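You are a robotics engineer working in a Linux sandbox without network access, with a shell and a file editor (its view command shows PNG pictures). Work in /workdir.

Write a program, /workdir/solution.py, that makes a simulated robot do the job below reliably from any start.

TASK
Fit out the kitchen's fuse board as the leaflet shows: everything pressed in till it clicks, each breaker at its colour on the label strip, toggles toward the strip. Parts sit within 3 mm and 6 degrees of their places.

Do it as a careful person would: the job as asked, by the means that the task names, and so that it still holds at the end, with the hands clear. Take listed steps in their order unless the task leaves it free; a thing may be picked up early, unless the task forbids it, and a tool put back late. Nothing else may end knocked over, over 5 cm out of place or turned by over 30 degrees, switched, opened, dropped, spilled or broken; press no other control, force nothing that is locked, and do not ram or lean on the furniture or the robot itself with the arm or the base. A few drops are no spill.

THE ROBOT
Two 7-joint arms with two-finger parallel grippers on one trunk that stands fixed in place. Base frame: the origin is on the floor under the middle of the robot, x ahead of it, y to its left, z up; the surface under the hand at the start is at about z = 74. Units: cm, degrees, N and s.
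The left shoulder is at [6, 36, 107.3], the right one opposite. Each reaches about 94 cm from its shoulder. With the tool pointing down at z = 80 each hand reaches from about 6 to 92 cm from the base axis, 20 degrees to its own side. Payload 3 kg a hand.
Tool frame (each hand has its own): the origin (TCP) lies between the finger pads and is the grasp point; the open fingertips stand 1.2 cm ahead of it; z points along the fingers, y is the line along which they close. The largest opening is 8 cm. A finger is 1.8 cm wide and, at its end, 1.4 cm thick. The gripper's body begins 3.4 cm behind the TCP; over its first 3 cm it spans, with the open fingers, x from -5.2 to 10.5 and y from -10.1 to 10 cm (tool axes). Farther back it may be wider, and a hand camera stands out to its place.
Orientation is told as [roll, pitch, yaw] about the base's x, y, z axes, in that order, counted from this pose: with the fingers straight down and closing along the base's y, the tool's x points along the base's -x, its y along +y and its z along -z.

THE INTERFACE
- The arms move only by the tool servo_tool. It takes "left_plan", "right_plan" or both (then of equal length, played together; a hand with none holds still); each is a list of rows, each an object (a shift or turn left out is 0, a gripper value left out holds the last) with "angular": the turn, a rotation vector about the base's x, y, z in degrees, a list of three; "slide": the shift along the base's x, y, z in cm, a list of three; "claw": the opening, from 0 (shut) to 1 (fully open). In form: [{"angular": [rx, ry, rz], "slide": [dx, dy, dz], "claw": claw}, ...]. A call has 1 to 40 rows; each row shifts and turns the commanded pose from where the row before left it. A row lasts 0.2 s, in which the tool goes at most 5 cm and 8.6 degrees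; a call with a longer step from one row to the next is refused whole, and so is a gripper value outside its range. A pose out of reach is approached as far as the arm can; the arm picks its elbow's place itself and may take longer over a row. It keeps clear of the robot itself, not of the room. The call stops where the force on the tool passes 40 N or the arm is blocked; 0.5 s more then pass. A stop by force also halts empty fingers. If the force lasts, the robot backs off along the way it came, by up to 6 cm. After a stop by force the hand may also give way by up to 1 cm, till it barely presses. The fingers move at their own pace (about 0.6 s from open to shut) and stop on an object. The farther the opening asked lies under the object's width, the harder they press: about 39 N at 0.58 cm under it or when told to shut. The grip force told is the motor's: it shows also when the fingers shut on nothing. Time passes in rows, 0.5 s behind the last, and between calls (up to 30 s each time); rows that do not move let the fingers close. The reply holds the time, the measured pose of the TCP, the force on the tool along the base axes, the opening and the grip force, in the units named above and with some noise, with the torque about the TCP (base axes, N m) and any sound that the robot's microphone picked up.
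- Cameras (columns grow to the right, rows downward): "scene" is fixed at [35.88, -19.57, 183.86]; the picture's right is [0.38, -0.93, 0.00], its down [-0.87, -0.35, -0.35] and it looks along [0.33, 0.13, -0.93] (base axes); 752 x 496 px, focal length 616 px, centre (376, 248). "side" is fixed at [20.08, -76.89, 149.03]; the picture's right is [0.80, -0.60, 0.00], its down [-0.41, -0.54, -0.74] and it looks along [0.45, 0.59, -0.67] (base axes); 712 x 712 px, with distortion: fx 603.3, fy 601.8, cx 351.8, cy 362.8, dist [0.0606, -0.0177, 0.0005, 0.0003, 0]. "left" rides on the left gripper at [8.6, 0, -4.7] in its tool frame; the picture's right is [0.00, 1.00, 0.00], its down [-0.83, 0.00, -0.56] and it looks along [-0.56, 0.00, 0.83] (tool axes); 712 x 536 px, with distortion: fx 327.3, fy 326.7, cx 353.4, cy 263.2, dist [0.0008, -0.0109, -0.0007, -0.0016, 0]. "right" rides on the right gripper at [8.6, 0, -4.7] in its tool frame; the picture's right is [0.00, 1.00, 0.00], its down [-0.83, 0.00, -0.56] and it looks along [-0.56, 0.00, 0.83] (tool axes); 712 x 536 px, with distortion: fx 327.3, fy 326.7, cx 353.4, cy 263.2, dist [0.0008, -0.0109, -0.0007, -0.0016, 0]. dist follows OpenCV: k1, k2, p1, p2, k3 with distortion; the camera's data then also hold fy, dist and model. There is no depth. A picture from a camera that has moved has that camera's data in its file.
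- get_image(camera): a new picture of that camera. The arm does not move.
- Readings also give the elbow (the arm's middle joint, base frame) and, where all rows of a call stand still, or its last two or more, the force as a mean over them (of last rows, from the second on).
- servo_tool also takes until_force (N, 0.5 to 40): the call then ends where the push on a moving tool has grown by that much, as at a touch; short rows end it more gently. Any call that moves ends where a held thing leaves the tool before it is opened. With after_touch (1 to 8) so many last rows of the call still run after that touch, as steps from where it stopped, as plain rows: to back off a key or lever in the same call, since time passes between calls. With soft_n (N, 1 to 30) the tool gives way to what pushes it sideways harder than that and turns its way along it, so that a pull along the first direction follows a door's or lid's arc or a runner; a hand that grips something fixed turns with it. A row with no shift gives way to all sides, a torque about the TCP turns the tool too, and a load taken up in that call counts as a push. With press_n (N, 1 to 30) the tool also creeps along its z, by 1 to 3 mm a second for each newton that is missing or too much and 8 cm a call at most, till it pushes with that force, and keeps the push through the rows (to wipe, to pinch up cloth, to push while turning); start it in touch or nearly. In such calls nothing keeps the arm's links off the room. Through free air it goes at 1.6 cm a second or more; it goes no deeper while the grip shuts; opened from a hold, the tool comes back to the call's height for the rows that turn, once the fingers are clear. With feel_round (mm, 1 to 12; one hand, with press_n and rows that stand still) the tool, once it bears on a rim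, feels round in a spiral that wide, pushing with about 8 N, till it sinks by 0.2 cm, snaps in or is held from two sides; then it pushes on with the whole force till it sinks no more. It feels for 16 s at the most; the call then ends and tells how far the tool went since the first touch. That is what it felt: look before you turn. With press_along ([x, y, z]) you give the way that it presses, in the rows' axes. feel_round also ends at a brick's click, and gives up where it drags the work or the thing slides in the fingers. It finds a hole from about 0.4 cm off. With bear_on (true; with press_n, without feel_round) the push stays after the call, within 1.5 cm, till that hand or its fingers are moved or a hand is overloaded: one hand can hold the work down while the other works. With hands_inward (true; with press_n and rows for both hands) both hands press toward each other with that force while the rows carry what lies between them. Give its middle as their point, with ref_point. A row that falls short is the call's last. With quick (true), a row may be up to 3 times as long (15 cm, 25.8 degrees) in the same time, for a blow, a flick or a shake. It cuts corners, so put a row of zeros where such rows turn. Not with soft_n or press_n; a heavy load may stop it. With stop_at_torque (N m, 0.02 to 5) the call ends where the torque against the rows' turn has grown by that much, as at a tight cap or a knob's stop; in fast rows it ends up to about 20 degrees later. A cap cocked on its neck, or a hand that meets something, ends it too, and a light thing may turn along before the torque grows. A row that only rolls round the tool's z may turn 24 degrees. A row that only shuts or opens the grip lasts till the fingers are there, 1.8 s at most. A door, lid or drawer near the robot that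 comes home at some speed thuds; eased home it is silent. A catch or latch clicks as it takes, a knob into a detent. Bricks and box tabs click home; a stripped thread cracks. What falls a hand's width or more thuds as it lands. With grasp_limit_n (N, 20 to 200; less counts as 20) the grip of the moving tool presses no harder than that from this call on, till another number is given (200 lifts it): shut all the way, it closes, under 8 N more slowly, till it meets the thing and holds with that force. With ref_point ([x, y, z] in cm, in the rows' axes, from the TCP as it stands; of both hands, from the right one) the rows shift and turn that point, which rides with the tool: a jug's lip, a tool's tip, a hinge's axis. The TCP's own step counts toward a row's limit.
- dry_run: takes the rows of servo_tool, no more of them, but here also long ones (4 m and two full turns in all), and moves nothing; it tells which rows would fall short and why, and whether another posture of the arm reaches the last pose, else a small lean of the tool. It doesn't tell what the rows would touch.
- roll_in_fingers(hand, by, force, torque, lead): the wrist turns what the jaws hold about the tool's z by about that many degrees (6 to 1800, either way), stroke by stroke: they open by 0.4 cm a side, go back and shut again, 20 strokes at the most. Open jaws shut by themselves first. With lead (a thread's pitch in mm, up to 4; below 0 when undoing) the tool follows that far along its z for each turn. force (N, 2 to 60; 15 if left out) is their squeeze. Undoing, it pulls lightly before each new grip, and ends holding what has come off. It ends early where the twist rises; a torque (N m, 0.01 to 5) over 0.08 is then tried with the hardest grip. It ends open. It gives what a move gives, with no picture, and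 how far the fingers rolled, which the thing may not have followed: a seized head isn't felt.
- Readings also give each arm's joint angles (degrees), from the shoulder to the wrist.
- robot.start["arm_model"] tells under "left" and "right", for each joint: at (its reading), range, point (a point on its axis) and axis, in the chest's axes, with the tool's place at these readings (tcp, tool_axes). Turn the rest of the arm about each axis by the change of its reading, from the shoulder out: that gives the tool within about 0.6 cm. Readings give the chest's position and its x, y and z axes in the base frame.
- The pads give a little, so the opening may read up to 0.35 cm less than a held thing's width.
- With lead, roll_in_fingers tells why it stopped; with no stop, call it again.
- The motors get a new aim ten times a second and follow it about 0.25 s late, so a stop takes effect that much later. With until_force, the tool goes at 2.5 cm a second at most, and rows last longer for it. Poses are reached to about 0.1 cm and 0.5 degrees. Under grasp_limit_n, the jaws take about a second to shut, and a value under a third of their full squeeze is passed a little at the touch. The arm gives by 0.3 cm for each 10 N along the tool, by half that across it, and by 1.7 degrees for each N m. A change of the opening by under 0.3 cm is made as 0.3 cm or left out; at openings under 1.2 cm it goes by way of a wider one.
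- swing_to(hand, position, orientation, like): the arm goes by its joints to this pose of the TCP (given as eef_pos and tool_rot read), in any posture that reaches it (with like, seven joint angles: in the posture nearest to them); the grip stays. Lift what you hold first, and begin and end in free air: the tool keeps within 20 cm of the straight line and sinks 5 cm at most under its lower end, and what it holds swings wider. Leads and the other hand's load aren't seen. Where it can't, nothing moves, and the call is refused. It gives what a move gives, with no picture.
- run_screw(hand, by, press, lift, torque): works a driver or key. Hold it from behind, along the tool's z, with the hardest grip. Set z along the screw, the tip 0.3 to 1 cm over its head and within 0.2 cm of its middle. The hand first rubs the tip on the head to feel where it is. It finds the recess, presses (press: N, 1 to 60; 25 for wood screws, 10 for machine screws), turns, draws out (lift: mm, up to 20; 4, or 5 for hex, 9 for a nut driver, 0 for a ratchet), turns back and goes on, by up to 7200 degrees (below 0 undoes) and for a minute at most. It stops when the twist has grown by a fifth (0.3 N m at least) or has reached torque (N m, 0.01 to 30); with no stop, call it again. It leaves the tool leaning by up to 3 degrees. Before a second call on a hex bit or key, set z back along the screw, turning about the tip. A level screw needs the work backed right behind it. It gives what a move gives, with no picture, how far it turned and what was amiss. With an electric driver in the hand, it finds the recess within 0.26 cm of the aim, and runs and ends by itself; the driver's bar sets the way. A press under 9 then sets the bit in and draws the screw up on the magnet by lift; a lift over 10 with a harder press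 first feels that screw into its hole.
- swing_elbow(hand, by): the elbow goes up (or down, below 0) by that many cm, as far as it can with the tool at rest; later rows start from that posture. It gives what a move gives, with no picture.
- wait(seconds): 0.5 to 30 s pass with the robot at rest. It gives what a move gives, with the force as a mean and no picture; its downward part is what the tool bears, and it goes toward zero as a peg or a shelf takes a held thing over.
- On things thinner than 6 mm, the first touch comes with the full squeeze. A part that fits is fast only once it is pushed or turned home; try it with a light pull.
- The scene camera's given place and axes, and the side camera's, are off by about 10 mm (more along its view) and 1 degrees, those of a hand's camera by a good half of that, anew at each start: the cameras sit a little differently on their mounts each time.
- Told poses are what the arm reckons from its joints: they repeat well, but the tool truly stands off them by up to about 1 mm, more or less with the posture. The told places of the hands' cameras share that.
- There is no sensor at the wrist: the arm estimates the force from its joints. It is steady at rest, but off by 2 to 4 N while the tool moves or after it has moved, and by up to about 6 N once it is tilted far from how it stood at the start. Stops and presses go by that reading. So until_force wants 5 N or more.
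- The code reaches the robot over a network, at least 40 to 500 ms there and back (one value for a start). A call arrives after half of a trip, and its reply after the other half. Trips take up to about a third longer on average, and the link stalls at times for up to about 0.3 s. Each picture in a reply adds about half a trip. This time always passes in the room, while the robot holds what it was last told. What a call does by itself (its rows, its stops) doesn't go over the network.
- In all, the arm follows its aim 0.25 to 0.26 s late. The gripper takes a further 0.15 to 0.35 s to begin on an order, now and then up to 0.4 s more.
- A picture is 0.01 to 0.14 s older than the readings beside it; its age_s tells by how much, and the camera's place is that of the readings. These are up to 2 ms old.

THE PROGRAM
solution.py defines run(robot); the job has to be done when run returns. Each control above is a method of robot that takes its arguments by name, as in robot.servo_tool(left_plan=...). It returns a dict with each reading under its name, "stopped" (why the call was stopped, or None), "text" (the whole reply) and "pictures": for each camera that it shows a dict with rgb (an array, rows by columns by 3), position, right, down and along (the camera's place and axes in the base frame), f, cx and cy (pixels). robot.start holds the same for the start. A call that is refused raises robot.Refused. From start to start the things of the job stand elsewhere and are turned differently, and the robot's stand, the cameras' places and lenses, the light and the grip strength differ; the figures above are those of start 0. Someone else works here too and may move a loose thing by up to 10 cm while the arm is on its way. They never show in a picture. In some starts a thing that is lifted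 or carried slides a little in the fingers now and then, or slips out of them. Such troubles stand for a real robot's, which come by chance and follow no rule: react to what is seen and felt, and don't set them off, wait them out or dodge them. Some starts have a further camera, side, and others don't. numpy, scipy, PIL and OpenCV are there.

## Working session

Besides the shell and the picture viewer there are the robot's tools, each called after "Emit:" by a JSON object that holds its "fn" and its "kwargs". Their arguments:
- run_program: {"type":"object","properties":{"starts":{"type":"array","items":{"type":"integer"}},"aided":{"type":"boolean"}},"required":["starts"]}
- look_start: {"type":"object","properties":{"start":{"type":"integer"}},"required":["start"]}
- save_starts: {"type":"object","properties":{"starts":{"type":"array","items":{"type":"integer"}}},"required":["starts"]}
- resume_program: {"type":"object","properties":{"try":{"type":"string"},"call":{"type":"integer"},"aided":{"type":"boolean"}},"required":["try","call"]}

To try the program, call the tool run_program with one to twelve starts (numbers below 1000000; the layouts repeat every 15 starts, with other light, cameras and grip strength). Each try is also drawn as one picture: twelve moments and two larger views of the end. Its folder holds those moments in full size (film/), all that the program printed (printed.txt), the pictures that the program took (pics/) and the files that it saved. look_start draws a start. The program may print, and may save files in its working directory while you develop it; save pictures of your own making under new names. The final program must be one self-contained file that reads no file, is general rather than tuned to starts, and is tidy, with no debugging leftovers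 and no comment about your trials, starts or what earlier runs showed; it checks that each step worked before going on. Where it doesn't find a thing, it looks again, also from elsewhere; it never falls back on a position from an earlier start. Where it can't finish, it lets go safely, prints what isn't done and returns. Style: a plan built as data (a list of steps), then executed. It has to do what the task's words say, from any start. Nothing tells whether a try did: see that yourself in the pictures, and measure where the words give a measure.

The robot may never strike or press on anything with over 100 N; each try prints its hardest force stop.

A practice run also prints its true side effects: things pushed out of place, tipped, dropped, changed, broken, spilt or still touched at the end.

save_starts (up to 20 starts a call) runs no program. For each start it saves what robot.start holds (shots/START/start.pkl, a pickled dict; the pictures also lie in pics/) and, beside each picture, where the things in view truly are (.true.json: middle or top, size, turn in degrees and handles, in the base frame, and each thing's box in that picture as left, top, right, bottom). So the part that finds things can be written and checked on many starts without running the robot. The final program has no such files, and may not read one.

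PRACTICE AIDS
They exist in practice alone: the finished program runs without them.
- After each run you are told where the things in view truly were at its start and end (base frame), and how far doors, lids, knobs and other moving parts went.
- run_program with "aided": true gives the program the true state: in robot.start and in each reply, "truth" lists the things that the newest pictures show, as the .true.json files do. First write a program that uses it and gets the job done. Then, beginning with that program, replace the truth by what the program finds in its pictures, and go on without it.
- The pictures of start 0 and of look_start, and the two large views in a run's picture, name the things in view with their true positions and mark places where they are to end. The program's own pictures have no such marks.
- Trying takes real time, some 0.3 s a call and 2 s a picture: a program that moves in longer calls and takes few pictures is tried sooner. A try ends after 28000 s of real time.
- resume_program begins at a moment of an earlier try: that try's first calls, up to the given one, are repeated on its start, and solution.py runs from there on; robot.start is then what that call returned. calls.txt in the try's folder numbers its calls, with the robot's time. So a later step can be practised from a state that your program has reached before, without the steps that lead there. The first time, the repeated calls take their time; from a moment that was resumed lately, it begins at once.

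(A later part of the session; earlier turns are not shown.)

```bash
cd /workdir; cat src/50_arm.py; cat src/90_debug.py
```

```text
# -------------------------------------------------------------------- arms

DOWN = np.diag([-1.0, 1.0, -1.0, 1.0])
FULL_OPENING = 8.0
FULL_STRETCH = 71.8  # from the shoulder to the middle of the wrist
RESTING_JOINTS = [-38, -17, 0, 143, 0, 54, -38]
CAMERA_IN_TOOL = np.array([8.6, 0, -4.7])
GAZE_IN_TOOL = np.array([-0.44, 0, 0.9])
FOREARM = Solids.of([(-3.5, 19, -11.5, 11.5, -5, 5)])


class Trouble(Exception):
    """A step did not go as it should."""


def tool_at(position, heading=0.0, lean=(0, 0, 0)):
    """The tool pointing down, turned to a heading and then leant by a level rotation vector."""
    return frame(position, lean) @ frame(turn=np.multiply.outer(heading, UP)) @ DOWN


def tilt_of(tools):
    return np.degrees(np.arccos(np.clip(-tools[..., 2, 2], -1, 1)))


class Arm:
    """What one arm can reach, and its moves."""

    def __init__(self, robot, side):
        self.robot, self.side, self.state = robot, side, robot.start
        self.shoulder = np.add(robot.start["chest position"], robot.start["arm_model"][side]["point"][0])
        self.outward = np.sign(self.shoulder[1])
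        self.rest = tool_at(self.shoulder + (34, 27 * self.outward, -4))
        self.clicked = False

    def reading(self, name):
        return self.state[f"{self.side}_{name}"]

    @property
    def pose(self):
        turn = Rotation.from_euler("xyz", self.reading("tool_rot"), degrees=True).as_rotvec(degrees=True)
        return frame(self.reading("eef_pos"), turn) @ DOWN

    def wrist(self, tools):
        """The wrist's middle as seen from the shoulder, and the axis that it bends about."""
        along = tools[..., :3, 2]
        flange = tools[..., :3, 3] - 20.7 * along - self.shoulder
        hinge = unit(np.cross(along, flange))
        return flange - 8.8 * np.cross(hinge, along), hinge

    def stretch(self, tools):
        return np.linalg.norm(self.wrist(tools)[0], axis=-1)

    def forearm(self, tools):
        wrist, hinge = self.wrist(tools)
        poses = frame(self.shoulder + wrist)
        poses[..., :3, :3] = np.stack([-unit(wrist), hinge, np.cross(hinge, unit(wrist))], -1)
        return FOREARM.at(poses)

    def solids(self, tools, opening, closing_to):
        """The hand at each of a row of tool poses, with some room round its body, and then the forearms."""
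        hands = hand_at(tools, opening, closing_to)
        return hands.grown(np.tile(0.2 * (FINGER_SIDES == 0), len(tools))[:, None]) + self.forearm(tools)

    def aimed_at(self, target, heading, height, tilt=0):
        """The tool's pose, as far as it is in reach, that aims the camera at a point from this much higher."""
        tool = tool_at((0, 0, 0), heading) @ frame(turn=(0, tilt, 0))
        gaze = tool[:3, :3] @ GAZE_IN_TOOL
        tool[:3, 3] = target + gaze * height / gaze[2] - tool[:3, :3] @ CAMERA_IN_TOOL
        return self.drawn_in(tool, 70)

    def bearing(self, tools):
        """The tools' lean, their heading on the turn that the last joint allows, and that joint's twist."""
        along, place = tools[..., :3, 2], tools[..., :3, 3] - self.shoulder
        lean = unit(np.cross(along, UP)) * tilt_of(tools)[..., None]
        level = frame(turn=-lean) @ tools @ DOWN
        heading = np.degrees(np.arctan2(level[..., 1, 0], level[..., 0, 0]))
        azimuth = np.degrees(np.arctan2(place[..., 1], place[..., 0]))
        twist = (self.outward * (azimuth - heading) + 135) % 360 - 180
        return lean, azimuth - self.outward * (twist + 45), twist

    def strain(self, tools):
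        """How awkward each tool pose is for this arm; inf if out of its reach."""
        tilt, stretch, twist = tilt_of(tools), self.stretch(tools), self.bearing(tools)[2]
        strain = (tilt / 30) ** 2 + np.exp(1.4 * np.minimum(stretch - 70.3, 2)) + (twist / 150) ** 8
        strain += (np.maximum(50 - stretch, 0) * tilt / 150) ** 2
        return np.where((tilt < 62) & (stretch < FULL_STRETCH) & (abs(twist) < 158), strain, np.inf)

    def drawn_in(self, tools, stretch):
        """The tool poses, shifted toward the shoulder where they would stretch the arm farther than this."""
        for _ in range(6):
            excess = np.maximum(self.stretch(tools) - stretch, 0)[..., None]
            tools = frame(excess * unit((self.shoulder - tools[..., :3, 3]) * (1, 1, 0))) @ tools
        return tools

    def path(self, *waypoints):
        """Poses about a row apart through the waypoints, turning the way that the wrist can."""
        poses = [waypoints[0][None]]
        for ends in map(np.array, zip(waypoints, waypoints[1:])):
            lean, heading, _ = self.bearing(ends)
            start, end = np.c_[ends[:, :3, 3], heading, lean]
            count = max(np.linalg.norm((end - start)[:3]) / 3.5, np.linalg.norm((end - start)[3:]) / 7)
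            steps = np.linspace(start, end, int(count) + 2)[1:]
            tools = tool_at(steps[:, :3], steps[:, 3], steps[:, 4:])
            poses.append(self.drawn_in(tools, max(70.5, *self.stretch(ends))))
        return np.concatenate(poses)

    def can_follow(self, *waypoints):
        """Asks the robot whether the tool can go on from where it is through the waypoints."""
        poses = self.path(self.pose, *waypoints)
        poses = poses[np.linspace(0, len(poses) - 1, min(len(poses), 40)).round().astype(int)]
        rows = [{"slide": (b[:3, 3] - a[:3, 3]).tolist(), "angular": turn_between(a, b).tolist()}
                for a, b in zip(poses, poses[1:])]
        try:
            return "fall short" not in self.robot.dry_run(**{f"{self.side}_plan": rows})["text"]
        except self.robot.Refused:
            return False

    def play(self, rows, **options):
        """Runs the rows; returns why they were stopped, or None."""
        for first in range(0, len(rows), 40):
            try:
                self.state = self.robot.servo_tool(**{f"{self.side}_plan": rows[first:first + 40]}, **options)
            except self.robot.Refused as refusal:
                raise Trouble(f"a move was refused ({refusal})") from refusal
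            if "snap" in self.state["text"]:
                self.clicked = True
            elif "left the tool" in (self.state["stopped"] or ""):
                raise Trouble("the part left the fingers")
            if self.state["stopped"]:
                break
        return self.state["stopped"]

    def follow(self, poses, stride=4.5, **options):
        rows = []
        for a, b in zip(poses, poses[1:]):
            slide, turn = b[:3, 3] - a[:3, 3], turn_between(a, b)
            count = int(max(np.linalg.norm(slide) / stride, np.linalg.norm(turn) / 8)) + 1
            rows += [{"slide": (slide / count).tolist(), "angular": (turn / count).tolist()}] * count
        return self.play(rows + [{}], **options)

    def go(self, *waypoints, within=0.4, **options):
        """Moves through the waypoints, and on till the tool is this near the last."""
        for remaining in (waypoints, waypoints[-1:], waypoints[-1:]):
            if self.follow(self.path(self.pose, *remaining), **options):
                raise Trouble("the hand met something on its way")
            miss = np.linalg.norm(self.pose[:3, 3] - waypoints[-1][:3, 3])
            miss = max(miss, np.linalg.norm(turn_between(self.pose, waypoints[-1])) / 6)
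            if miss < within:
                return
        if miss > within + 0.3:
            raise Trouble("the arm did not get there")

    def raise_elbow(self):
        """Takes back the sideways drift of the elbow that long moves leave."""
        if abs(self.reading("joint angles")[2]) > 15:
            with suppress(self.robot.Refused):
                self.state = self.robot.swing_elbow(hand=self.side, by=20)

    def retire(self):
        """Goes out of the way, and into a plain posture."""
        if np.linalg.norm(self.pose[:3, 3] - self.rest[:3, 3]) > 2:
            self.go(raised(self.pose, max(TABLE_Z + 22 - self.pose[2, 3], 0)), self.rest, within=2)
        if abs(self.reading("joint angles")[2]) > 35:
            with suppress(self.robot.Refused):
                self.state = self.robot.swing_to(hand=self.side, position=self.rest[:3, 3].tolist(),
                                                 orientation=[0, 0, 0], like=RESTING_JOINTS)

    def lower(self, tool, stride=0.25):
        """Goes slowly down toward a pose till it touches something; returns whether it did."""
        return bool(self.follow(np.array([self.pose, tool]), stride, until_force=6))

    def lift(self):
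        """Rises clear in one row, which also takes back the give of a press."""
        self.play([{"slide": [0, 0, 4.5]}, {}])

    def feel(self):
        """Feels round, bearing lightly on a rim, till the held part sinks."""
        self.play([{}] * 3, press_n=8, press_along=[0, 0, -1], feel_round=3)

    def press(self):
        """Presses straight down with a firm grip, yielding sideways, and then harder if nothing has clicked."""
        self.open(0)
        self.play([{}] * 10, press_n=30, press_along=[0, 0, -1], soft_n=3)
        if not self.clicked:
            self.play([{"slide": [0, 0, -0.2]}] * 4 + [{}])

    def drag(self, shift):
        """Bears lightly on what is under the fingertips and draws it along."""
        count = int(np.linalg.norm(shift) / 0.3) + 1
        self.play([{}] * 3 + [{"slide": (shift / count).tolist()}] * count + [{}], press_n=8, press_along=[0, 0, -1])

    def open(self, opening):
        """Sets the fingers this far apart; 0 grips."""
        self.play([{"claw": min(opening / FULL_OPENING, 1.0)}, {}, {}])

    @property
    def holding(self):
        return self.reading("finger_force") > 10 and self.reading("opening") > 0.4

# ---- development logging only (not part of the final program)
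import pickle, time, traceback
LOG=open('log.txt','w');REC=[];NPIC=[0];CALL=[0]
np.set_printoptions(precision=2,suppress=True,linewidth=250)
def log(*a): print(*a,file=LOG,flush=True)
def P6(T): return '%s/%s'%(T[:3,3].round(2),np.degrees(Rotation.from_matrix(T[:3,:3]).as_rotvec()).round(1))
def wrap(cls,name,after,before=None):
    f=getattr(cls,name)
    def g(*a,**k):
        t=time.time();b=before(*a,**k) if before else None
        try: r=f(*a,**k)
        except Trouble as e:
            log('  !%s: %s'%(name,e));raise
        after(r,b,time.time()-t,*a,**k);return r
    setattr(cls,name,g)
class Spy:
    def __init__(s,robot): s.r=robot;s.start=robot.start;s.Refused=robot.Refused;s.pics=[]
    def servo_tool(s,**k):
        CALL[0]+=1;o=s.r.servo_tool(**k);h='left' if 'left_plan' in k else 'right'
        ex=[l for l in o['text'].split('\n') if not l.startswith(('t:','left_','right_','chest','left j','right j','truth'))]
        log('    c%d %s n%d %s'%(CALL[0],h[0],len(k[h+'_plan']),''.join('%s=%s '%(a[:5],b) for a,b in k.items() if a in('until_force','press_n','feel_round'))),o[h+'_eef_pos'],o[h+'_tool_rot'],'F',o[h+'_ft_force'],'op',o[h+'_opening'],o[h+'_finger_force'],'t',o['t'],[e[:90] for e in ex] or '')
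        return o
    def dry_run(s,**k):
        CALL[0]+=1;o=s.r.dry_run(**k)
        if 'fall short' in o['text']: log('    dry',o['text'][:260])
        return o
    def get_image(s,camera):
        CALL[0]+=1;o=s.r.get_image(camera=camera);s.truth=o.get('truth');return o
    def swing_elbow(s,**k):
        CALL[0]+=1;o=s.r.swing_elbow(**k);log('    c%d elbow'%CALL[0],k['hand'],o[k['hand']+'_joint angles'],o['stopped']);return o
    def swing_to(s,**k):
        CALL[0]+=1;o=s.r.swing_to(**k);log('    c%d swing'%CALL[0],k['hand'],o[k['hand']+'_joint angles'],o['stopped']);return o
    def __getattr__(s,n): return getattr(s.r,n)
def slim(v): return dict(call=v.call,camera=v.camera,pic=v.pic,own=vars(v.own),pose=v.pose,truth=v.truth)
_vi=View.__init__
def vi(s,camera,picture,own=NOTHING):
    _vi(s,camera,picture,own);s.call=CALL[0];s.pic={k:x for k,x in picture.items() if k!='rgb'};s.truth=getattr(SPY[0],'truth',None)
View.__init__=vi
def state(b): return dict(board=b.board,leaflet=vars(b.leaflet),table=(b.table.grid,b.table.margin(b.table.grid)+.01) if not any(r[0]=='survey' for r in REC) else None,pal=b.palettes,loose=[(p.kind,p.pose.copy()) for p in b.loose],fitted=[(p.kind,p.pose) for p in b.fitted])
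LAST=[None];SPY=[None]
wrap(Bench,'look',lambda r,b,t,*a:LAST.__setitem__(0,r))
wrap(Bench,'find_board',lambda r,b,t,s:log('board',P6(s.board),s.mounts,'t%.0f'%t))
def fp(r,b,t,s,views,kinds,untouched):
    REC.append(('survey',[slim(v) for v in views],kinds,state(s)))
    log('parts t%.0f missing'%t,r,' '.join('%s(%.1f,%.1f,%.0f q%.2f%s)'%(p.kind.split()[0][:3]+p.kind[-3],*p.centre[:2],yaw_of(p.pose),p.quality,'' if p.standing else ' z%.1f up%s'%(p.centre[2],p.pose[2,:3].round(2))) for p in s.loose))
wrap(Bench,'find_parts',fp)
CU=[None];wrap(Bench,'close_ups',lambda r,b,t,*a:CU.__setitem__(0,r))
def ins(r,b,t,s,g,ev=()):
    REC.append(('inspect',[slim(v) for v in CU[0]],g.kind,g.pose,r and r.pose,state(s)))
    c=(r or g).centre;T=[x for v in CU[0] for x in v.truth or [] if np.linalg.norm(x['centre']-c)<3]
    log('  INSPECT',g.kind,g.centre,'q%.2f'%g.quality,len(CU[0]),'->',r and '%s up%s q%.2f'%(r.centre,r.pose[2,:3],r.quality),[(x['name'],x['centre'],x.get('tilt')) for x in T[:1]])
wrap(Bench,'inspect',ins)
wrap(Fitter,'drag',lambda *a:None)
def ch(m,b,t,s,step):
    f=lambda T:'tilt%.0f head%.0f st%.1f'%(np.linalg.norm(m.arm.bearing(T)[0]),m.arm.bearing(T)[1],m.arm.stretch(T))
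    log('MOVE c%d for %s %s: %s %s %s w%.1f/%.1f %s -> %s %s cost %.1f t%.1f'%(CALL[0],step.kind,step.place,m.arm.side,m.part.kind,m.part.centre,m.width,m.opening,f(m.part.pose@m.approach),'SEAT' if m.purpose=='seat' else m.purpose+str(m.goal[:2,3])+' up%.0f'%np.degrees(np.arccos(min(1,m.goal[2,2]))),f(m.goal@m.grip),m.cost,t))
wrap(Fitter,'choose',ch)
_cp=Bench.check_place
def cp(s,arm,part):
    p0=part.pose.copy();st=state(s)
    r=_cp(s,arm,part)
    REC.append(('place',slim(LAST[0]),part.kind,p0,part.pose.copy(),st));log('  place',P6(np.linalg.inv(p0)@part.pose),'share %.2f'%SH[-1],r);return r
Bench.check_place=cp
SH=[0];_fo=fit_outline
def fit_outline(*a,**k):
    r=_fo(*a,**k);SH.append(r[1]);del SH[:-60];return r
def hb(s,arm,view,part,grip): SH.clear();REC.append(['hold',slim(view),part.kind,arm.pose,grip,None,state(s)])
def ha(r,b,t,s,arm,view,part,grip):
    REC[-1][5]=r;log('  hold',P6(grip@np.linalg.inv(r)),'share %.2f of %d'%(max(SH),len(SH)))
wrap(Bench,'check_hold',ha,hb)
def cs(r,b,t,s,view,seat,bl): REC.append(('seat',view.call,seat,r));log('  seat',(r-seat)[:3,3],turn_between(seat,r),'share %.2f'%SH[-1])
wrap(Bench,'check_seat',cs)
CUR=[None]
wrap(Fitter,'press_home',lambda *a:None,lambda s,m:CUR.__setitem__(0,m))
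wrap(Fitter,'take',lambda *a:None);wrap(Fitter,'reach',lambda *a:None);wrap(Fitter,'set_down',lambda *a:None)
def off(a): 
    m=CUR[0];T=a.pose@np.linalg.inv(m.grip);return P6(np.linalg.inv(m.goal)@T)
wrap(Arm,'press',lambda r,b,t,a,*x,**k:log('  PRESS',CUR[0].part.kind,'touch',b,'end',off(a),'click',a.clicked),lambda a,*x,**k:off(a))
wrap(Arm,'feel',lambda r,b,t,a,*x,**k:log('  FEEL',CUR[0].part.kind,'touch',b,'end',off(a)),lambda a,*x,**k:off(a))
_run=run
def run(robot):
    SPY[0]=Spy(robot);t=time.time()
    try: _run(SPY[0])
    except Exception: log(traceback.format_exc());print(traceback.format_exc()[-600:])
    finally: pickle.dump(REC,open('rec.pk','wb'));print('real %.0f s, %d calls, %d MB'%(time.time()-t,CALL[0],__import__('resource').getrusage(0).ru_maxrss/1024))
```

```bash
cd /workdir; cat src/60_grasp.py
```

```text
# --------------------------------------------------------- choosing a grip

TABLE = Solids.of([(0, 200, -200, 200, TABLE_Z - 5, TABLE_Z)])
EXTRA_MOVE = 6.0
CLEARING = 2 * EXTRA_MOVE  # the cost of putting a neighbour aside
LAST_RESORT = 10 * EXTRA_MOVE  # the cost of sliding a part about
RAIL_SPOTS = [(RAIL_X, y, RAIL_TOP) for y in range(-9, 10, 3)]  # where small parts can change hands inside the tray
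# For a part that has fallen over: the turns that it can rest at, each with the leans from which it tips into that.
TURNING_OVER = {"grommet": {(0, 0, 0): [(0, 20, 0)], (0, 90, 0): [(0, 102, 0)]},
                "bar": {(0, 0, 0): [(0, 15, 0), (0, -15, 0)], (0, 90, 0): [(0, 110, 0)], (0, -90, 0): [(0, -110, 0)]},
                "module": {turn: [] for turn in ((0, 0, 0), (90, 0, 0), (-90, 0, 0), (0, 90, 0), (0, -90, 0))}}


def grips_on(axis, span):
    """Tool poses that close along one axis of a box from all round it, the fingertips just inside its far faces."""
    box, closing = Solids.of(span), np.eye(3)[axis]
    start = np.eye(4)
    start[:3, 1:3] = np.c_[closing, UP if axis < 2 else (0, 1, 0)]
    start[:3, 0] = np.cross(start[:3, 1], start[:3, 2])
    tools = frame(turn=np.outer(np.arange(0, 360, 5), closing)) @ start @ np.array([[np.eye(4)], [HALF_TURN]])
    across, along = tools[..., :3, 0], tools[..., :3, 2]
    depth = box.half - 1.2 * abs(along) - 0.9 * abs(across)
    tools[..., :3, 3] = box.mid + np.sign(along) * depth * (abs(along) > 0.45)
    return tools.reshape(-1, 4, 4)


def handles_of(kind):
    """Where the pads can bear on a part, as rows of closing axis, box and how much less it is liked."""
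    if kind == "grommet":
        return [(1, (-1.3, 1.3, -1.49, 1.49, 0.87, 1.45), 0.5), (1, (-0.9, 0.9, -1.49, 1.49, 0.3, 1.45), 0)]
    if kind.endswith("bar"):
        return ([(1, (-x, x, -3.5, 3.5, z, 1.9), cost) for x, z, cost in ((1.3, 0.3, 0), (0.5, 0.3, 1), (1.3, 0.85, 2))]
                + [(0, (-0.7, 0.7, y - 1.3, y + 1.3, z, 1.9), cost + abs(y))
                   for y in (-2.5, -1.2, 0, 1.2, 2.5) for z, cost in ((0.3, 0.5), (0.85, 2))]
                + [(2, (-0.5, 0.5, -1.3, 1.3, 0, 2.5), 2)])
    side = SHAPES[kind].solids.half[0, 1]
    inner = (0.2 - side, side - 0.2)
    return ([(0, (-2.25, 2.25, -1.7, 1.1, 4.8, 6.6), 0), (0, (-2.25, 2.25, *inner, 4.8, 6.6), 0.5),
             (2, (-0.4, 1.6, *inner, 0.4, 6.6), 2)]
            + [(1, (-1.3, 1.3, -side, side, z, 6.6), cost) for z, cost in ((3.4, 0.3), (4.6, 1))]
            + [(1, (x - 1.3, x + 1.3, -side, side, 0.4, 3.4), 2) for x in (-2.3, 2.3)]
            + [(1, (x - 1.0, x + 1.0, -side, side, 2.6, 4.62), 10) for x in (-3.0, 3.0)]
            + [(2, (x - 1.0, x + 1.0, *inner, 0, 4.62), 3) for x in (-3.4, 3.4)])


class Grips:
    """The ways to hold one kind of part, as tool poses in its frame by turn and grip.

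    A grommet can be held at any turn. A bar can be taken by opposite corners, or askew across
    its sides, since the closing jaws then straighten it."""

    def __init__(self, kind):
        found = []
        for axis, span, cost in handles_of(kind):
            tools, width = grips_on(axis, span), span[2 * axis + 1] - span[2 * axis]
            gaps = hand_at(tools, width + 1.0).gaps(SHAPES[kind].solids, 1).reshape(len(tools), -1)
            clear = (gaps > np.where(FINGER_SIDES, 0.1, 0.4)).all(1)
            found += [(tool, width, cost) for tool in tools[clear]]
        found += [(frame(turn=(0, 0, turn)) @ tool, 7.05, cost + 6) for tool, width, cost in found
                  if kind.endswith("bar") and width > 6 for turn in (-15, 15)]
        tools, self.widths, costs = map(np.array, zip(*found))
        spins = np.arange(0, 360, 15 if kind == "grommet" else 360)
        self.skews = np.array((0, -15, 15, -30, 30, -45, 45) if kind.endswith("bar") else 0 * spins, float)[:, None]
        self.tools = frame(turn=spins[:, None, None] * UP) @ tools
        skews, off_centre = abs(self.skews), np.hypot(*tools[:, :2, 3].T)
        self.openings = np.minimum(self.widths + 1.6 + 3 * np.tan(np.radians(skews)), FULL_OPENING)
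        self.costs = np.where(skews > np.select([self.widths > 2.8, abs(tools[:, 1, 3]) > 1.8], [0, 30], 45), np.inf,
                              costs + 3 * (skews > 0) + (skews / 12) ** 2)
        # Pressing home wants a push through the part's middle, and the camera above the part.
        slant, by_corners = tilt_of(tools) - (20 if kind == "grommet" else 10), abs(tools[:, :3, 1]).max(1) < 0.99
        self.pressing = 10 * np.maximum(off_centre - 1, 0) + (np.maximum(slant, 0) / 4) ** 2 + 100 * by_corners

    def at(self, pose, askew=False):
        """The tool poses on a part at a pose; those askew, which come last, only if asked for."""
        skews = self.skews if askew else self.skews[self.skews[:, 0] == 0]
        tools = pose @ self.tools
        return nudged(tools, skews[..., None] * (0, 0, 0, 0, 0, 1), tools[..., :3, 3])


GRIPS = {kind: Grips(kind) for kind in SHAPES}


@dataclass
class Move:
    """One arm brings a part to a goal: to "seat" it, to "park" it for a while or to "drag" it there.

    Or it uses the part to "hook" another, the catch, which it then draws from the goal along the pull."""
    purpose: str
    arm: Arm
    part: Part
    goal: np.ndarray
    cost: float
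    approach: np.ndarray
    grip: np.ndarray
    opening: float = 0.0
    width: float = 0.0
    choice: int = 0
    catch: Part = None
    pull: np.ndarray = None

    @property
    def ends(self):
        """The tool's poses as it takes the part and as it leaves it."""
        return self.part.pose @ self.approach, self.goal @ self.grip


def by_tool(values):
    """Sums up values of an arm's solids for each of the tool poses that they stand for."""
    hands, forearms = np.split(values, [len(values) // (len(HAND) + 1) * len(HAND)])
    return hands.reshape(-1, len(HAND)).sum(1) + forearms


def crowding(body, obstacles):
    """The cost of an arm's nearness to obstacles at each tool pose; inf where they would touch."""
    gaps = body.gaps(obstacles, 0.9)
    return by_tool(np.where(gaps < 0.15, np.inf, (0.9 - gaps) ** 2))


@dataclass
class Planner:
    """Chooses the next move among the things as they stand, shunning pairs of (arm, tool pose) that failed."""
    arms: list
    table: Table
    board: np.ndarray
    ground: Solids
    fixed: Solids
    parts: list
    shunned: list

    def obstacles(self, part):
        return self.fixed + solids_of(other for other in self.parts if other is not part)

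    def pinning(self, *parts):
        """The planner for which these parts have to stay where they are."""
        return replace(self, fixed=self.fixed + solids_of(parts), parts=[p for p in self.parts if p not in parts])

    def rate(self, part, tools, openings, widths):
        """The cost of each of a row of tool poses for each arm, with that of clearing neighbours out of the way."""
        costs = np.array([arm.strain(tools) for arm in self.arms])
        for arm, arm_costs in zip(self.arms, costs):
            live = np.isfinite(arm_costs)
            body = arm.solids(tools[live], openings[live], widths[live])
            arm_costs[live] += np.where(by_tool(body.gaps(self.ground, 0.1) < 0.08), np.inf, crowding(body, self.fixed))
            for other in self.parts:
                if other is not part:
                    arm_costs[live] += np.minimum(crowding(body, other.solids), CLEARING)
        for arm, failed in self.shunned:
            unlike = np.linalg.norm((tools - failed)[:, :3] * (1, 1, 1, 0.1), axis=(1, 2))
            costs[self.arms.index(arm)] += EXTRA_MOVE * np.maximum(1.5 - 2 * unlike, 0)
        return costs

    def ease(self, part, pose, askew=False, wanted=True):
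        """The cost of holding a part at a pose, by arm, turn and grip."""
        grips = GRIPS[part.kind]
        tools = grips.at(pose, askew)
        own, openings, widths = np.broadcast_arrays(grips.costs[:len(tools)], grips.openings[:len(tools)], grips.widths)
        live = np.isfinite(own) & wanted & (tools[..., 2, 2] < -0.4) & (abs(tools[..., 2, 1]) < 0.7)
        costs = np.full((len(self.arms), *live.shape), np.inf, np.float32)
        costs[:, live] = self.rate(part, tools[live], openings[live], widths[live]) + own[live] / 2
        return costs

    def taking(self, part):
        return self.ease(part, part.pose, askew=True)

    def able(self, costs):
        return [arm for arm, arm_costs in zip(self.arms, costs) if arm_costs.min() <= costs.min() + EXTRA_MOVE]

    def spots(self, part, obstacles, arm_sets, count, ample=9):
        """Roomy places well inside the table and within easy reach of one arm of each set, and what each costs."""
        points = self.table.grid[::3, ::3]
        points = points[self.table.margin(points) > 4]
        margin = self.table.margin(points)
        room = Solids.of([(0, 0, 0, 0, 0, 7)]).at(frame(points)).gaps(obstacles + self.ground[1:], ample)
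        distance = np.linalg.norm(points - part.centre, axis=1)
        costs = (ample - room) ** 2 / 16 + np.maximum(17 - margin, 0) ** 2 / 16 + distance / 25
        reach = [np.min([np.hypot(*(points - arm.shoulder).T[:2]) for arm in arms], 0) for arms in arm_sets]
        merit, chosen = costs + (np.maximum(np.array(reach) - 85 + ample, 0) ** 2).sum(0) / 2, []
        merit[room < 2] = np.inf
        for _ in range(count):
            chosen.append(merit.argmin())
            merit[np.linalg.norm(points - points[chosen[-1]], axis=1) < 4] = np.inf
        return list(zip(points[chosen], costs[chosen]))

    def stops(self, part, ends, keep_clear=NOTHING, also=()):
        """Resting poses that suit the grips used at the ends, with the costs of leaving and of retaking there."""
        obstacles, arm_sets = self.obstacles(part) + keep_clear, [self.able(costs) for costs in ends]
        among = self.pinning(*(other for other in self.parts if other is not part))
        wanted = np.full(len(GRIPS[part.kind].widths), not part.standing)
        for costs in ends:
            wanted[np.argsort(costs.min((0, 1)))[:25]] = True
        if part.standing:
            rests, spots = {(0, 0, 0): []}, self.spots(part, obstacles, arm_sets, 10) + [(point, 0) for point in also]
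        else:
            rests, spots = TURNING_OVER[part.sort], self.spots(part, obstacles, arm_sets, 3)
            spots += [spot for arms in arm_sets for spot in self.spots(part, obstacles, [arms], 3, ample=13)]
        stops, yaws = [], range(0, 360, 360 if part.standing and part.kind == "grommet" else 30)
        distinct = {tuple(point): cost for point, cost in spots}
        for (point, cost), yaw, (rest, leans) in itertools.product(distinct.items(), yaws, rests.items()):
            poses = flat(0, 0, yaw_of(self.board) + yaw) @ frame(turn=[rest, *leans])
            poses = on_table(part.shape, frame(point - poses[:, :3, :3] @ part.shape.centre) @ poses)
            poses = raised(poses, point[2] - TABLE_Z)
            if part.shape.solids.at(raised(poses, 1.05)).gaps(obstacles, 1).min() >= 1:
                resting, *leaning = (among.ease(part, pose, wanted=wanted) + cost / 2 for pose in poses)
                stops.append((poses[0], resting, resting))
                stops += [(pose, leaving + 2, resting) for pose, leaving in zip(poses[1:], leaning)]
        return stops

    def cheapest(self, part, taking, goals, seat=None):
        """The best move, given the cost of taking the part and pairs of (pose, cost of leaving it there)."""
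        grips = GRIPS[part.kind]
        totals = np.array([costs.min(1) for _, costs in goals]) + taking.min(1)
        goal, arm, choice = np.unravel_index(totals.argmin(), totals.shape)
        pose, leaving = goals[goal]
        here, there = ((costs[arm, :, choice].argmin(), choice) for costs in (taking, leaving))
        return Move("seat" if pose is seat else "park", self.arms[arm], part, pose, totals.min(),
                    np.linalg.inv(part.pose) @ grips.at(part.pose, askew=True)[here], grips.at(np.eye(4))[there],
                    grips.openings[here], grips.widths[choice], choice)

    def put_aside(self, part, taking, keep_clear=NOTHING):
        """The move that brings a part to a roomy place on the table."""
        goals = [(pose, leaving) for pose, leaving, _ in self.stops(part, [taking], keep_clear)]
        return self.cheapest(part, taking, goals or [(part.pose, taking[:, :1] + np.inf)])

    def refuge(self, move):
        """The move that puts down a part which is held and cannot go on."""
        holding = np.full((len(self.arms), *GRIPS[move.part.kind].costs.shape), np.inf)
        holding[self.arms.index(move.arm), 0, move.choice] = 0
        return self.put_aside(move.part, holding)

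    def detour(self, part, taking, seating, seat):
        """The first move of the easiest way to a seat by stops on the table or on the empty rail."""
        rail = [] if part.sort == "module" else apply(self.board, RAIL_SPOTS)
        goals, stops = [(seat, seating)], self.stops(part, [taking, seating], also=rail)
        for _ in range(4):
            onward = np.min([costs.min(1) for _, costs in goals], 0)
            goals[1:] = [(pose, leaving + (retaking.min(1) + onward).min() + EXTRA_MOVE)
                         for pose, leaving, retaking in stops]
        return self.cheapest(part, taking, goals, seat)

    def hardship(self, part, pose):
        """How few and how awkward the ways are to take a part at a pose, and how far out it lies."""
        distance = min(np.hypot(*(apply(pose, part.shape.centre) - arm.shoulder)[:2]) for arm in self.arms)
        return 3 * max(distance - 86, 0) - 3 * np.log(np.exp(-self.ease(part, pose, askew=True) / 3.0).sum() + 1e-30)

    def prospect(self, part, way, limit):
        """The hardship after a part has slid through these poses; inf if it can't, or gains nothing on the limit."""
        free = part.shape.solids.grown(-0.2).at(way).gaps(self.obstacles(part), 0).min() >= 0
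        if free and self.table.margin(apply(way[-1], part.shape.centre)) > 4:
            hardship = self.hardship(part, way[-1])
            if hardship < limit - 1:
                return hardship
        return np.inf

    def drags(self, part):
        """Moves that slide a part, under the shut fingertips, to where it is easier to take."""
        tops = apply(part.pose, part.shape.skin[:, 0])
        slimness = np.ptp(tops[:, 2]) / np.ptp(part.shape.hull, axis=0)
        tops = tops[tops[:, 2] > tops[:, 2].max() - 0.1]
        tops = np.r_[tops[::len(tops) // 12 + 1], [tops.mean(0)]][:, None, None]
        tilts = np.arange(-45, 46, 15)[:, None, None]
        tools = tool_at((0, 0, 0), np.arange(0, 360, 15)) @ frame(turn=tilts * (0, 1, 0))
        tips = (tools[..., :3, :3] @ (np.sign(tilts) * (-0.9, 0, 0) + (0, 0, 1.2))[..., None])[..., 0]
        tools = (frame(tops - tips) @ tools).reshape(-1, 4, 4)
        shut, now = np.zeros(len(tools)), self.hardship(part, part.pose)
        touching = self.rate(part, tools, shut, shut) + np.linalg.norm((tools[:, :3, 3] - part.centre)[:, :2], axis=1)
        if touching.min() == np.inf:
            return
        for length, angle in itertools.product((2.5, 5, 7.5), np.radians(np.arange(0, 360, 15))):
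            ahead = np.array([np.cos(angle), np.sin(angle), 0])
            way = frame(np.linspace(0.5, length, 10)[:, None] * ahead)
            then = self.prospect(part, way @ part.pose, now)
            if then < np.inf:
                tipping = max((slimness * abs(ahead @ part.pose[:3, :3])).max() - 0.6, 0)
                costs = touching + self.rate(part, way[-1] @ tools, shut, shut) / 2 + then + length / 2 + 40 * tipping
                arm, touch = np.unravel_index(costs.argmin(), costs.shape)
                grip, cost = np.linalg.inv(part.pose) @ tools[touch], costs.min() + LAST_RESORT
                yield Move("drag", self.arms[arm], part, way[-1] @ part.pose, cost, grip, grip)

    def hooks(self, catch, module):
        """Moves that lay a module's notch over a part which is beyond the fingers, and draw that in."""
        others = self.pinning(*(part for part in self.parts if part not in (catch, module)))
        taking, now = self.pinning(catch).taking(module), self.hardship(catch, catch.pose)
        for yaw, end, length in itertools.product(range(0, 360, 15), (-1, 1), (4.5, 7.5)):
            turned = flat(*catch.centre[:2], yaw, 0)
            along, across, heights = apply(np.linalg.inv(turned) @ catch.pose, catch.shape.hull).T
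            under = abs(across) < module.shape.solids.half[0, 1] + 0.3
            top = heights[under].max()
            crest = end * along[under & (heights > top - NOTCH_Z - 0.2)]
            start = turned @ frame((end * (crest.max() + 0.3 - NOTCH_X), 0, top - NOTCH_Z))
            way = frame(np.linspace(0, length, 10)[:, None] * -end * turned[:3, 0])
            free = module.shape.solids.at(way @ start).gaps(others.fixed, 0.5).min() >= 0.5
            if free and np.ptp(crest) < 2 * NOTCH_X - 0.5:
                costs = others.ease(module, start) + others.ease(module, way[-1] @ start) / 2
                costs += self.prospect(catch, way @ catch.pose, now) + LAST_RESORT
                move = self.cheapest(module, taking, [(start, costs)])
                yield replace(move, purpose="hook", catch=catch, pull=way[-1])

    def easiest(self, parts, seat):
        """The first move of the easiest way to bring one of these parts to a seat, if its neighbours gave way."""
        ways = [(part, self.taking(part), 1.5 * self.ease(part, seat) + GRIPS[part.kind].pressing) for part in parts]
        moves = [self.cheapest(part, taking, [(seat, seating)], seat) for part, taking, seating in ways]
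        for part, taking, seating in sorted(ways, key=lambda way: way[1].min()):
            if min(move.cost for move in moves) > max(2 * EXTRA_MOVE, taking.min()):
                moves.append(self.detour(part, taking, seating, seat))
        if min(move.cost for move in moves) > 12 * EXTRA_MOVE:
            moves += [move for part in parts for move in self.drags(part)]
        if min(move.cost for move in moves) == np.inf:
            modules = [part for part in self.parts if part.sort == "module" and part.standing and part not in parts]
            for part in parts:
                modules.sort(key=lambda module: np.linalg.norm(module.centre - part.centre))
                moves += [move for module in modules[:3] for move in self.hooks(part, module)]
        return min(moves, key=lambda move: move.cost)

    def first_of(self, choose, keep_clear=NOTHING):
        """The move that choose(planner) gives, or one that takes a neighbour out of its way; None if there is none."""
        move = choose(self)
        if not np.isfinite(move.cost):
            return None
        body = move.arm.solids(np.array(move.ends), move.opening, move.width)
        blockers = [p for p in self.parts if p is not move.part and crowding(body, p.solids).max() >= CLEARING]
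        if not blockers:
            return move
        blocker = min(blockers, key=lambda part: self.pinning(move.part).taking(part).min())
        zone = keep_clear + body.grown(1.0)
        return (self.pinning(move.part).first_of(lambda rest: rest.put_aside(blocker, rest.taking(blocker), zone), zone)
                or self.pinning(blocker).first_of(choose, keep_clear))

    def next_move(self, kind, seat):
        """The next move toward seating a part of this kind, or None. One that fell on the board goes first."""
        parts = [part for part in self.parts if part.kind == kind]
        parts = [part for part in parts if part.height > 1] or parts
        return self.first_of(lambda rest: rest.easiest([part for part in parts if part in rest.parts], seat))
```

```bash
cd /workdir; cat src/70_bench.py
```

```text
# ------------------------------------------------- what stands where, as seen

# Where each hand looks from: its aim's distance to its own side of the board, heading inward, height and tilt.
TOUR = ((33, -90, 32, 0), (33, 0, 32, 0), (33, 90, 32, 0),
        (4, 70, 26, 0), (0, 0, 26, 0), (0, -90, 26, 0), (0, -170, 26, 20))
BELOW_THE_TOP = Solids.of([(-1e3, 1e3, -1e3, 1e3, 0, TABLE_Z - 1)])
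TALLEST_PART = Solids.of([(0, 200, -200, 200, TABLE_Z - 5, TABLE_Z + 7.3)])
# How a held part may have moved: across the pads, downward and swung about them. The slightest come first.
SLIDES = sorted(itertools.product((0, -0.7, 0.7), (0, -0.4, 0.4, 0.8, 1.2, 1.6), (0, -12, 12)),
                key=lambda slide: np.linalg.norm(np.divide(slide, (0.5, 1, 8))))


class Bench:
    """The board, the leaflet and the parts, kept up to date from the cameras."""

    def __init__(self, robot):
        self.robot, self.rng = robot, np.random.default_rng(0)
        self.arms = [Arm(robot, side) for side in ("right", "left")]
        self.board, self.table, self.leaflet = None, None, NOTHING
        self.mounts, self.palettes = {}, {}
        self.loose, self.fitted = [], []

    @property
    def ground(self):
        return TABLE + BOARD.solids[:1].at(self.board)

    @property
    def fixed(self):
        return BOARD.solids[1:].at(self.board) + self.leaflet + solids_of(self.fitted)

    def things(self, *without):
        return self.fixed + solids_of(part for part in self.loose if part not in without)

    def make_room_for(self, arm):
        for other in self.arms:
            if other is not arm:
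                other.retire()

    def look(self, arm):
        picture = self.robot.get_image(camera=arm.side)["pictures"][arm.side]
        view = View(arm.side, picture, hand_at(arm.pose, arm.reading("opening") + 0.6)[:6].grown(0.2))
        view.correct(self.mounts.get(arm.side, np.zeros(6)))
        return view

    def travel(self, arm, tool):
        """Brings the empty hand above a pose, at the least height that clears everything on the way."""
        obstacles = self.things() + TALLEST_PART
        for height in np.arange(tool[2, 3] + 3, TABLE_Z + 36, 0.7):
            waypoints = raised(arm.pose, max(height - arm.pose[2, 3], 0)), raised(tool, height - tool[2, 3])
            path = arm.path(*waypoints)
            if (hand_at(path, FULL_OPENING, 0) + arm.forearm(path)).gaps(obstacles, 1).min() >= 1:
                arm.go(*waypoints)
                return arm.raise_elbow()
        raise Trouble("there is no clear way")

    def way_over(self, move, path):
        """The tool's path, raised in one hump that just lets the held part pass over everything; or None."""
        obstacles, lifts = self.things(move.part) + TABLE, np.arange(0, 28, 0.7)
        tools = raised(path[:, None], lifts[:, None]).reshape(-1, 4, 4)
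        moving = (hand_at(tools, FULL_OPENING, 0), move.arm.forearm(tools),
                  move.part.shape.solids.grown(0.6).at(tools @ np.linalg.inv(move.grip)))
        gaps = np.concatenate([solids.gaps(obstacles, 1).reshape(len(path), len(lifts), -1) for solids in moving], 2)
        blocked = gaps.min(2) < 1
        if blocked[:, -1].any():
            return None
        heights = ndimage.maximum_filter1d(path[:, 2, 3] + (blocked * (lifts + 0.7)).max(1), 3)
        heights = np.minimum(np.maximum.accumulate(heights), np.maximum.accumulate(heights[::-1])[::-1])
        return raised(path, (heights - path[:, 2, 3])[:, None])

    def hazard(self, move, way):
        """How long a way is, counting much more where the held part is high up near the table's edge."""
        places = (np.r_[[move.arm.pose], way] @ np.linalg.inv(move.grip))[:, :3, 3]
        falling_off = np.exp(-self.table.margin(places) / (1.5 + 0.4 * abs(places[:, 2] - TABLE_Z)))
        return np.linalg.norm(np.diff(places, axis=0), axis=1) @ (0.01 + falling_off[1:])

    def carry(self, move, tool):
        """Brings a held part above a pose: low, and keeping away from the table's edge."""
        arm, ends = move.arm, (move.arm.pose, raised(tool, 3))
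        straight = arm.path(*ends)
        bends = straight[len(straight) * np.array([1, 2, 4, 5]) // 6]
        bends[:, 0, 3] = max(end[0, 3] for end in ends)
        bends = arm.drawn_in(bends, 70)
        paths = [straight] + [arm.path(ends[0], bend, ends[1]) for bend in bends[np.isfinite(arm.strain(bends))]]
        ways = [way for way in (self.way_over(move, path) for path in paths) if way is not None]
        if not ways:
            raise Trouble("there is no clear way")
        arm.go(*min(ways, key=lambda way: self.hazard(move, way)))
        arm.raise_elbow()

    def look_from(self, arm, target, heading, height, tilt=0):
        """Takes a picture from high up, with the camera aimed at a point of the table."""
        tool = arm.aimed_at((*target[:2], TABLE_Z + 1), heading, height, tilt)
        self.make_room_for(arm)
        if arm.follow(arm.path(arm.pose, raised(arm.pose, max(tool[2, 3] - arm.pose[2, 3], 0)), tool)):
            raise Trouble("the hand met something on its way")
        arm.raise_elbow()
        return self.look(arm)

    def tour(self, turn=0):
        """Pictures of the board and of both its sides, from all round."""
        views = []
        for arm in self.arms:
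            arm.open(FULL_OPENING)
            for aside, heading, height, tilt in TOUR:
                target = apply(self.board, (0, arm.outward * aside, 0))
                views.append(self.look_from(arm, target, arm.outward * (heading + turn), height, tilt))
        return views

    def close_ups(self, point):
        """Pictures of a point from near by, from as many sides as the nearer arm can get to."""
        arm, views = min(self.arms, key=lambda arm: np.linalg.norm(point - arm.shoulder)), []
        azimuth = np.degrees(np.arctan2(*(point - arm.shoulder)[1::-1]))
        self.make_room_for(arm)
        for turn in (180, 90, 0, -90):
            with suppress(Trouble):
                self.travel(arm, raised(arm.aimed_at(point, azimuth - arm.outward * turn, 13), -3))
                views.append(self.look(arm))
        return views

    def overviews(self):
        """Pictures that may show the whole board: from the fixed cameras, then from each hand."""
        self.make_room_for(None)
        for camera in ("scene", "side"):
            if camera in self.robot.start["pictures"]:
                yield View(camera, self.robot.get_image(camera=camera)["pictures"][camera])
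        for arm in self.arms:
            yield self.look_from(arm, (arm.shoulder[0] + 68, 12 * arm.outward), 0, 45)

    def place_board(self, views):
        """Places the board and calibrates the hands' cameras on it; returns whether both saw it well."""
        sightings = {}
        for within in (4.8, 0):
            for view in sorted(views, key=lambda view: np.linalg.norm(view.eye - self.board[:3, 3])):
                seen = sight_board(view, self.board, min(within, 1.2) if view.camera in self.mounts else within)
                if seen is not None:
                    sightings[view] = seen
                    self.board, self.mounts = calibrate(sightings)
                    for other in views:
                        other.correct(self.mounts.get(other.camera, np.zeros(6)))
        return all(sum(view.camera == arm.side for view in sightings) >= 3 for arm in self.arms)

    def find_board(self):
        """Seeks the board from afar and then looks at it from all round. Returns the pictures taken."""
        for overview in self.overviews():
            self.board, self.mounts = match_board(overview), {}
            if self.board is not None:
                views = self.tour()
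                if self.place_board(views):
                    return views
        raise Trouble("the board was not found")

    def evidence(self, views, parts=()):
        """The pictures, with the fixed things and these loose parts accounted for."""
        evidence = [Evidence(view, self.palettes[view.camera]) for view in views]
        for seen in evidence:
            if self.table:
                seen.explain(self.table.top, [WOOD])
                seen.explain(BELOW_THE_TOP)
            seen.explain(BOARD.solids.at(self.board), BOARD.materials)
            seen.explain(BOARD_MARKINGS.at(self.board) + self.leaflet)
            for part in (*self.fitted, *parts):
                seen.explain(part.solids, part.shape.materials)
        return evidence

    def learn_room(self, views):
        """Finds the colours, the leaflet and the table in the first pictures."""
        self.palettes = {arm.side: learn_palette([view for view in views if view.camera == arm.side], self.board)
                         for arm in self.arms}
        self.leaflet = find_leaflet(self.evidence(views), self.board, self.rng).grown(0.25)
        self.table = find_table(self.evidence(views), self.board)

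    def read_labels(self, views):
        """The labels of the strip, read again from near by if need be."""
        labels = read_strip(self.evidence(views), self.board)
        if not labels:
            views = [view for y in (-8, 8) for view in self.close_ups(apply(self.board, (STRIP_X, y, RIM)))]
            labels = views and read_strip(self.evidence(views), self.board)
        if not labels:
            raise Trouble("the label strip could not be read")
        return labels

    def find_standing(self, kind, evidence):
        """The best match for a part that stands on the table."""
        blockers = self.things().grown(0.1)
        places = likely_places(kind, evidence, self.table.grid[None] + SHAPES[kind].anchor[2] * UP, 3)
        return max((fit_standing(kind, place, evidence, blockers, self.rng) for place in places),
                   key=lambda part: part.quality, default=None)

    def find_anyhow(self, kind, evidence):
        """Seeks a part that may lie anyhow, and looks closely at the likeliest places till it is found."""
        grid, blockers = self.table.grid, self.things().grown(0.1)
        relief = Relief(grid, self.ground + self.things())
        points = grid + (relief.under(grid) - TABLE_Z + np.arange(0.8, 6, 1.2)[:, None, None])[..., None] * UP
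        guesses = [fit_anyhow(kind, place, evidence, blockers, self.rng, relief)
                   for place in likely_places(kind, evidence, points, 6)]
        if all(guess.quality < 0.6 for guess in guesses):
            guesses.append(comb_board(kind, self.board, evidence, blockers, self.rng, relief))
        guesses.sort(key=lambda guess: -guess.quality)
        return next(filter(None, (self.inspect(guess, evidence) for guess in guesses[:3])), None)

    def inspect(self, guess, evidence=()):
        """The part as close-ups show it, lying anyhow near where it is thought to be; None if they don't."""
        evidence = [*self.evidence(self.close_ups(guess.centre), self.loose), *evidence]
        if not evidence:
            return None
        blockers, relief = self.things().grown(0.1), Relief(self.table.grid, self.ground + self.things())
        part = fit_anyhow(guess.kind, apply(guess.pose, guess.shape.anchor), evidence, blockers, self.rng, relief)
        same = settle(guess, best_views(evidence, guess.centre), blockers, FREE_SPREAD / 2)
        part = same if 0.85 * same.quality > part.quality else part
        return part if part.quality > (0.18 if part.sort == "module" else 0.4) else None

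    def find_again(self, part, guess):
        """Sees how a part has come to lie that was pushed or tipped into about this pose."""
        self.loose.remove(part)
        found = self.inspect(Part(part.kind, guess))
        self.loose.append(found or part)
        if not found:
            raise Trouble(f"the {part.kind} is not where it was left")

    def find_parts(self, views, kinds, untouched):
        """Confirms the standing parts and seeks the rest, the most colourful first. Returns the kinds not found."""
        evidence, known, self.loose = self.evidence(views), self.loose, []
        missing = sorted(kinds, key=lambda kind: (kind == "white module", kind in ("black module", "grommet")))

        def accept(part, enough):
            if part and part.quality > enough and part.kind in missing:
                missing.remove(part.kind)
                self.loose.append(part)
                for seen in evidence:
                    seen.explain(part.solids, part.shape.materials)

        for part in known:
            if part.standing:
                blockers = (self.fixed + solids_of(other for other in known if other is not part)).grown(0.1)
                accept(settle(part, best_views(evidence, part.centre), blockers, (0.3, 0.3, 0, 0, 0, 5)), 0.35)
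        for kind in list(missing) if untouched else []:
            accept(self.find_standing(kind, evidence), 0.35)
        for kind in list(missing):
            accept(self.find_anyhow(kind, evidence), 0)
        return missing

    def survey(self, kinds, first_views=None):
        """Finds the loose parts, looking again from other sides for any that is missing."""
        views = first_views or self.tour()
        if self.find_parts(views, kinds, untouched=bool(first_views)):
            self.find_parts(views + self.tour(turn=-30), kinds, untouched=False)

    def check_place(self, arm, part):
        """Refines where a part is by a look from just above it; returns whether it was seen there."""
        view, blockers, fits = self.look(arm), self.things(part), []
        spread = (0.4, 0.4, 0, 0, 0, 4) if part.level else (0.25, 0.25, 0.25, 3, 3, 3)
        for shift in sorted(itertools.product((0, -0.7, 0.7), (0, -0.7, 0.7), [0]), key=np.linalg.norm):
            start = frame(shift) @ part.pose
            fits.append(refine(part.shape, start, [view], blockers, spread, (0.5, 0.35, 0.25, 0.15, 0.15)))
            if fits[-1][1] > 0.7:
                break
        pose, share = max(fits, key=lambda fit: fit[1])
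        if share < 0.58:
            return False
        reverse = part.has_toggle and toggle_lead(Part(part.kind, pose), [view], blockers) < -0.15
        part.pose = pose @ HALF_TURN if reverse else pose
        return True

    def check_hold(self, arm, view, part, grip):
        """The grip on a held part as the picture shows it. It takes a clearly better fit to believe in a slide."""
        tool, fits, wide = arm.pose, [], (0.35, 0.25, 0.15, 0.1, 0.1)
        for (shift, drop, swing), reaches in [((0, 0, 0), (0.12, 0.1, 0.1))] + [(slide, wide) for slide in SLIDES]:
            start = frame((shift, 0, 0) - drop * tool[2, :3] * (1, 0, 1), (0, swing, 0)) @ np.linalg.inv(grip)
            values, share = fit_outline(part.shape, [view], lambda v: tool @ frame(v[:3], v[3:]) @ start,
                                        (0.25, 0.05, 0.25, 0.7, 3, 0.7), reaches)
            held = frame(values[:3], values[3:]) @ start
            change = np.linalg.norm((held @ grip)[:3, 3]) + np.linalg.norm(turn_between(np.eye(4), held @ grip)) / 12
            fits.append((share - 0.04 * change - 0.16 * (change > 0.3), share, held))
            if len(fits) > 1 and max(fit[0] for fit in fits) > 0.76:
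                break
        _, share, held = max(fits, key=lambda fit: fit[0])
        if share < 0.5:
            raise Trouble(f"the {part.kind} is not held as it was taken")
        return np.linalg.inv(held)

    def check_seat(self, view, seat, blockers):
        """The seat as this picture shows the board around it."""
        values, _ = fit_outline(BOARD, [view], lambda v: nudged(self.board, v, seat[:3, 3]),
                                (0.1, 0.1, 0.04, 0.1, 0.1, 0.15), (0.3, 0.2, 0.15, 0.1), blockers)
        return nudged(seat, values)
```

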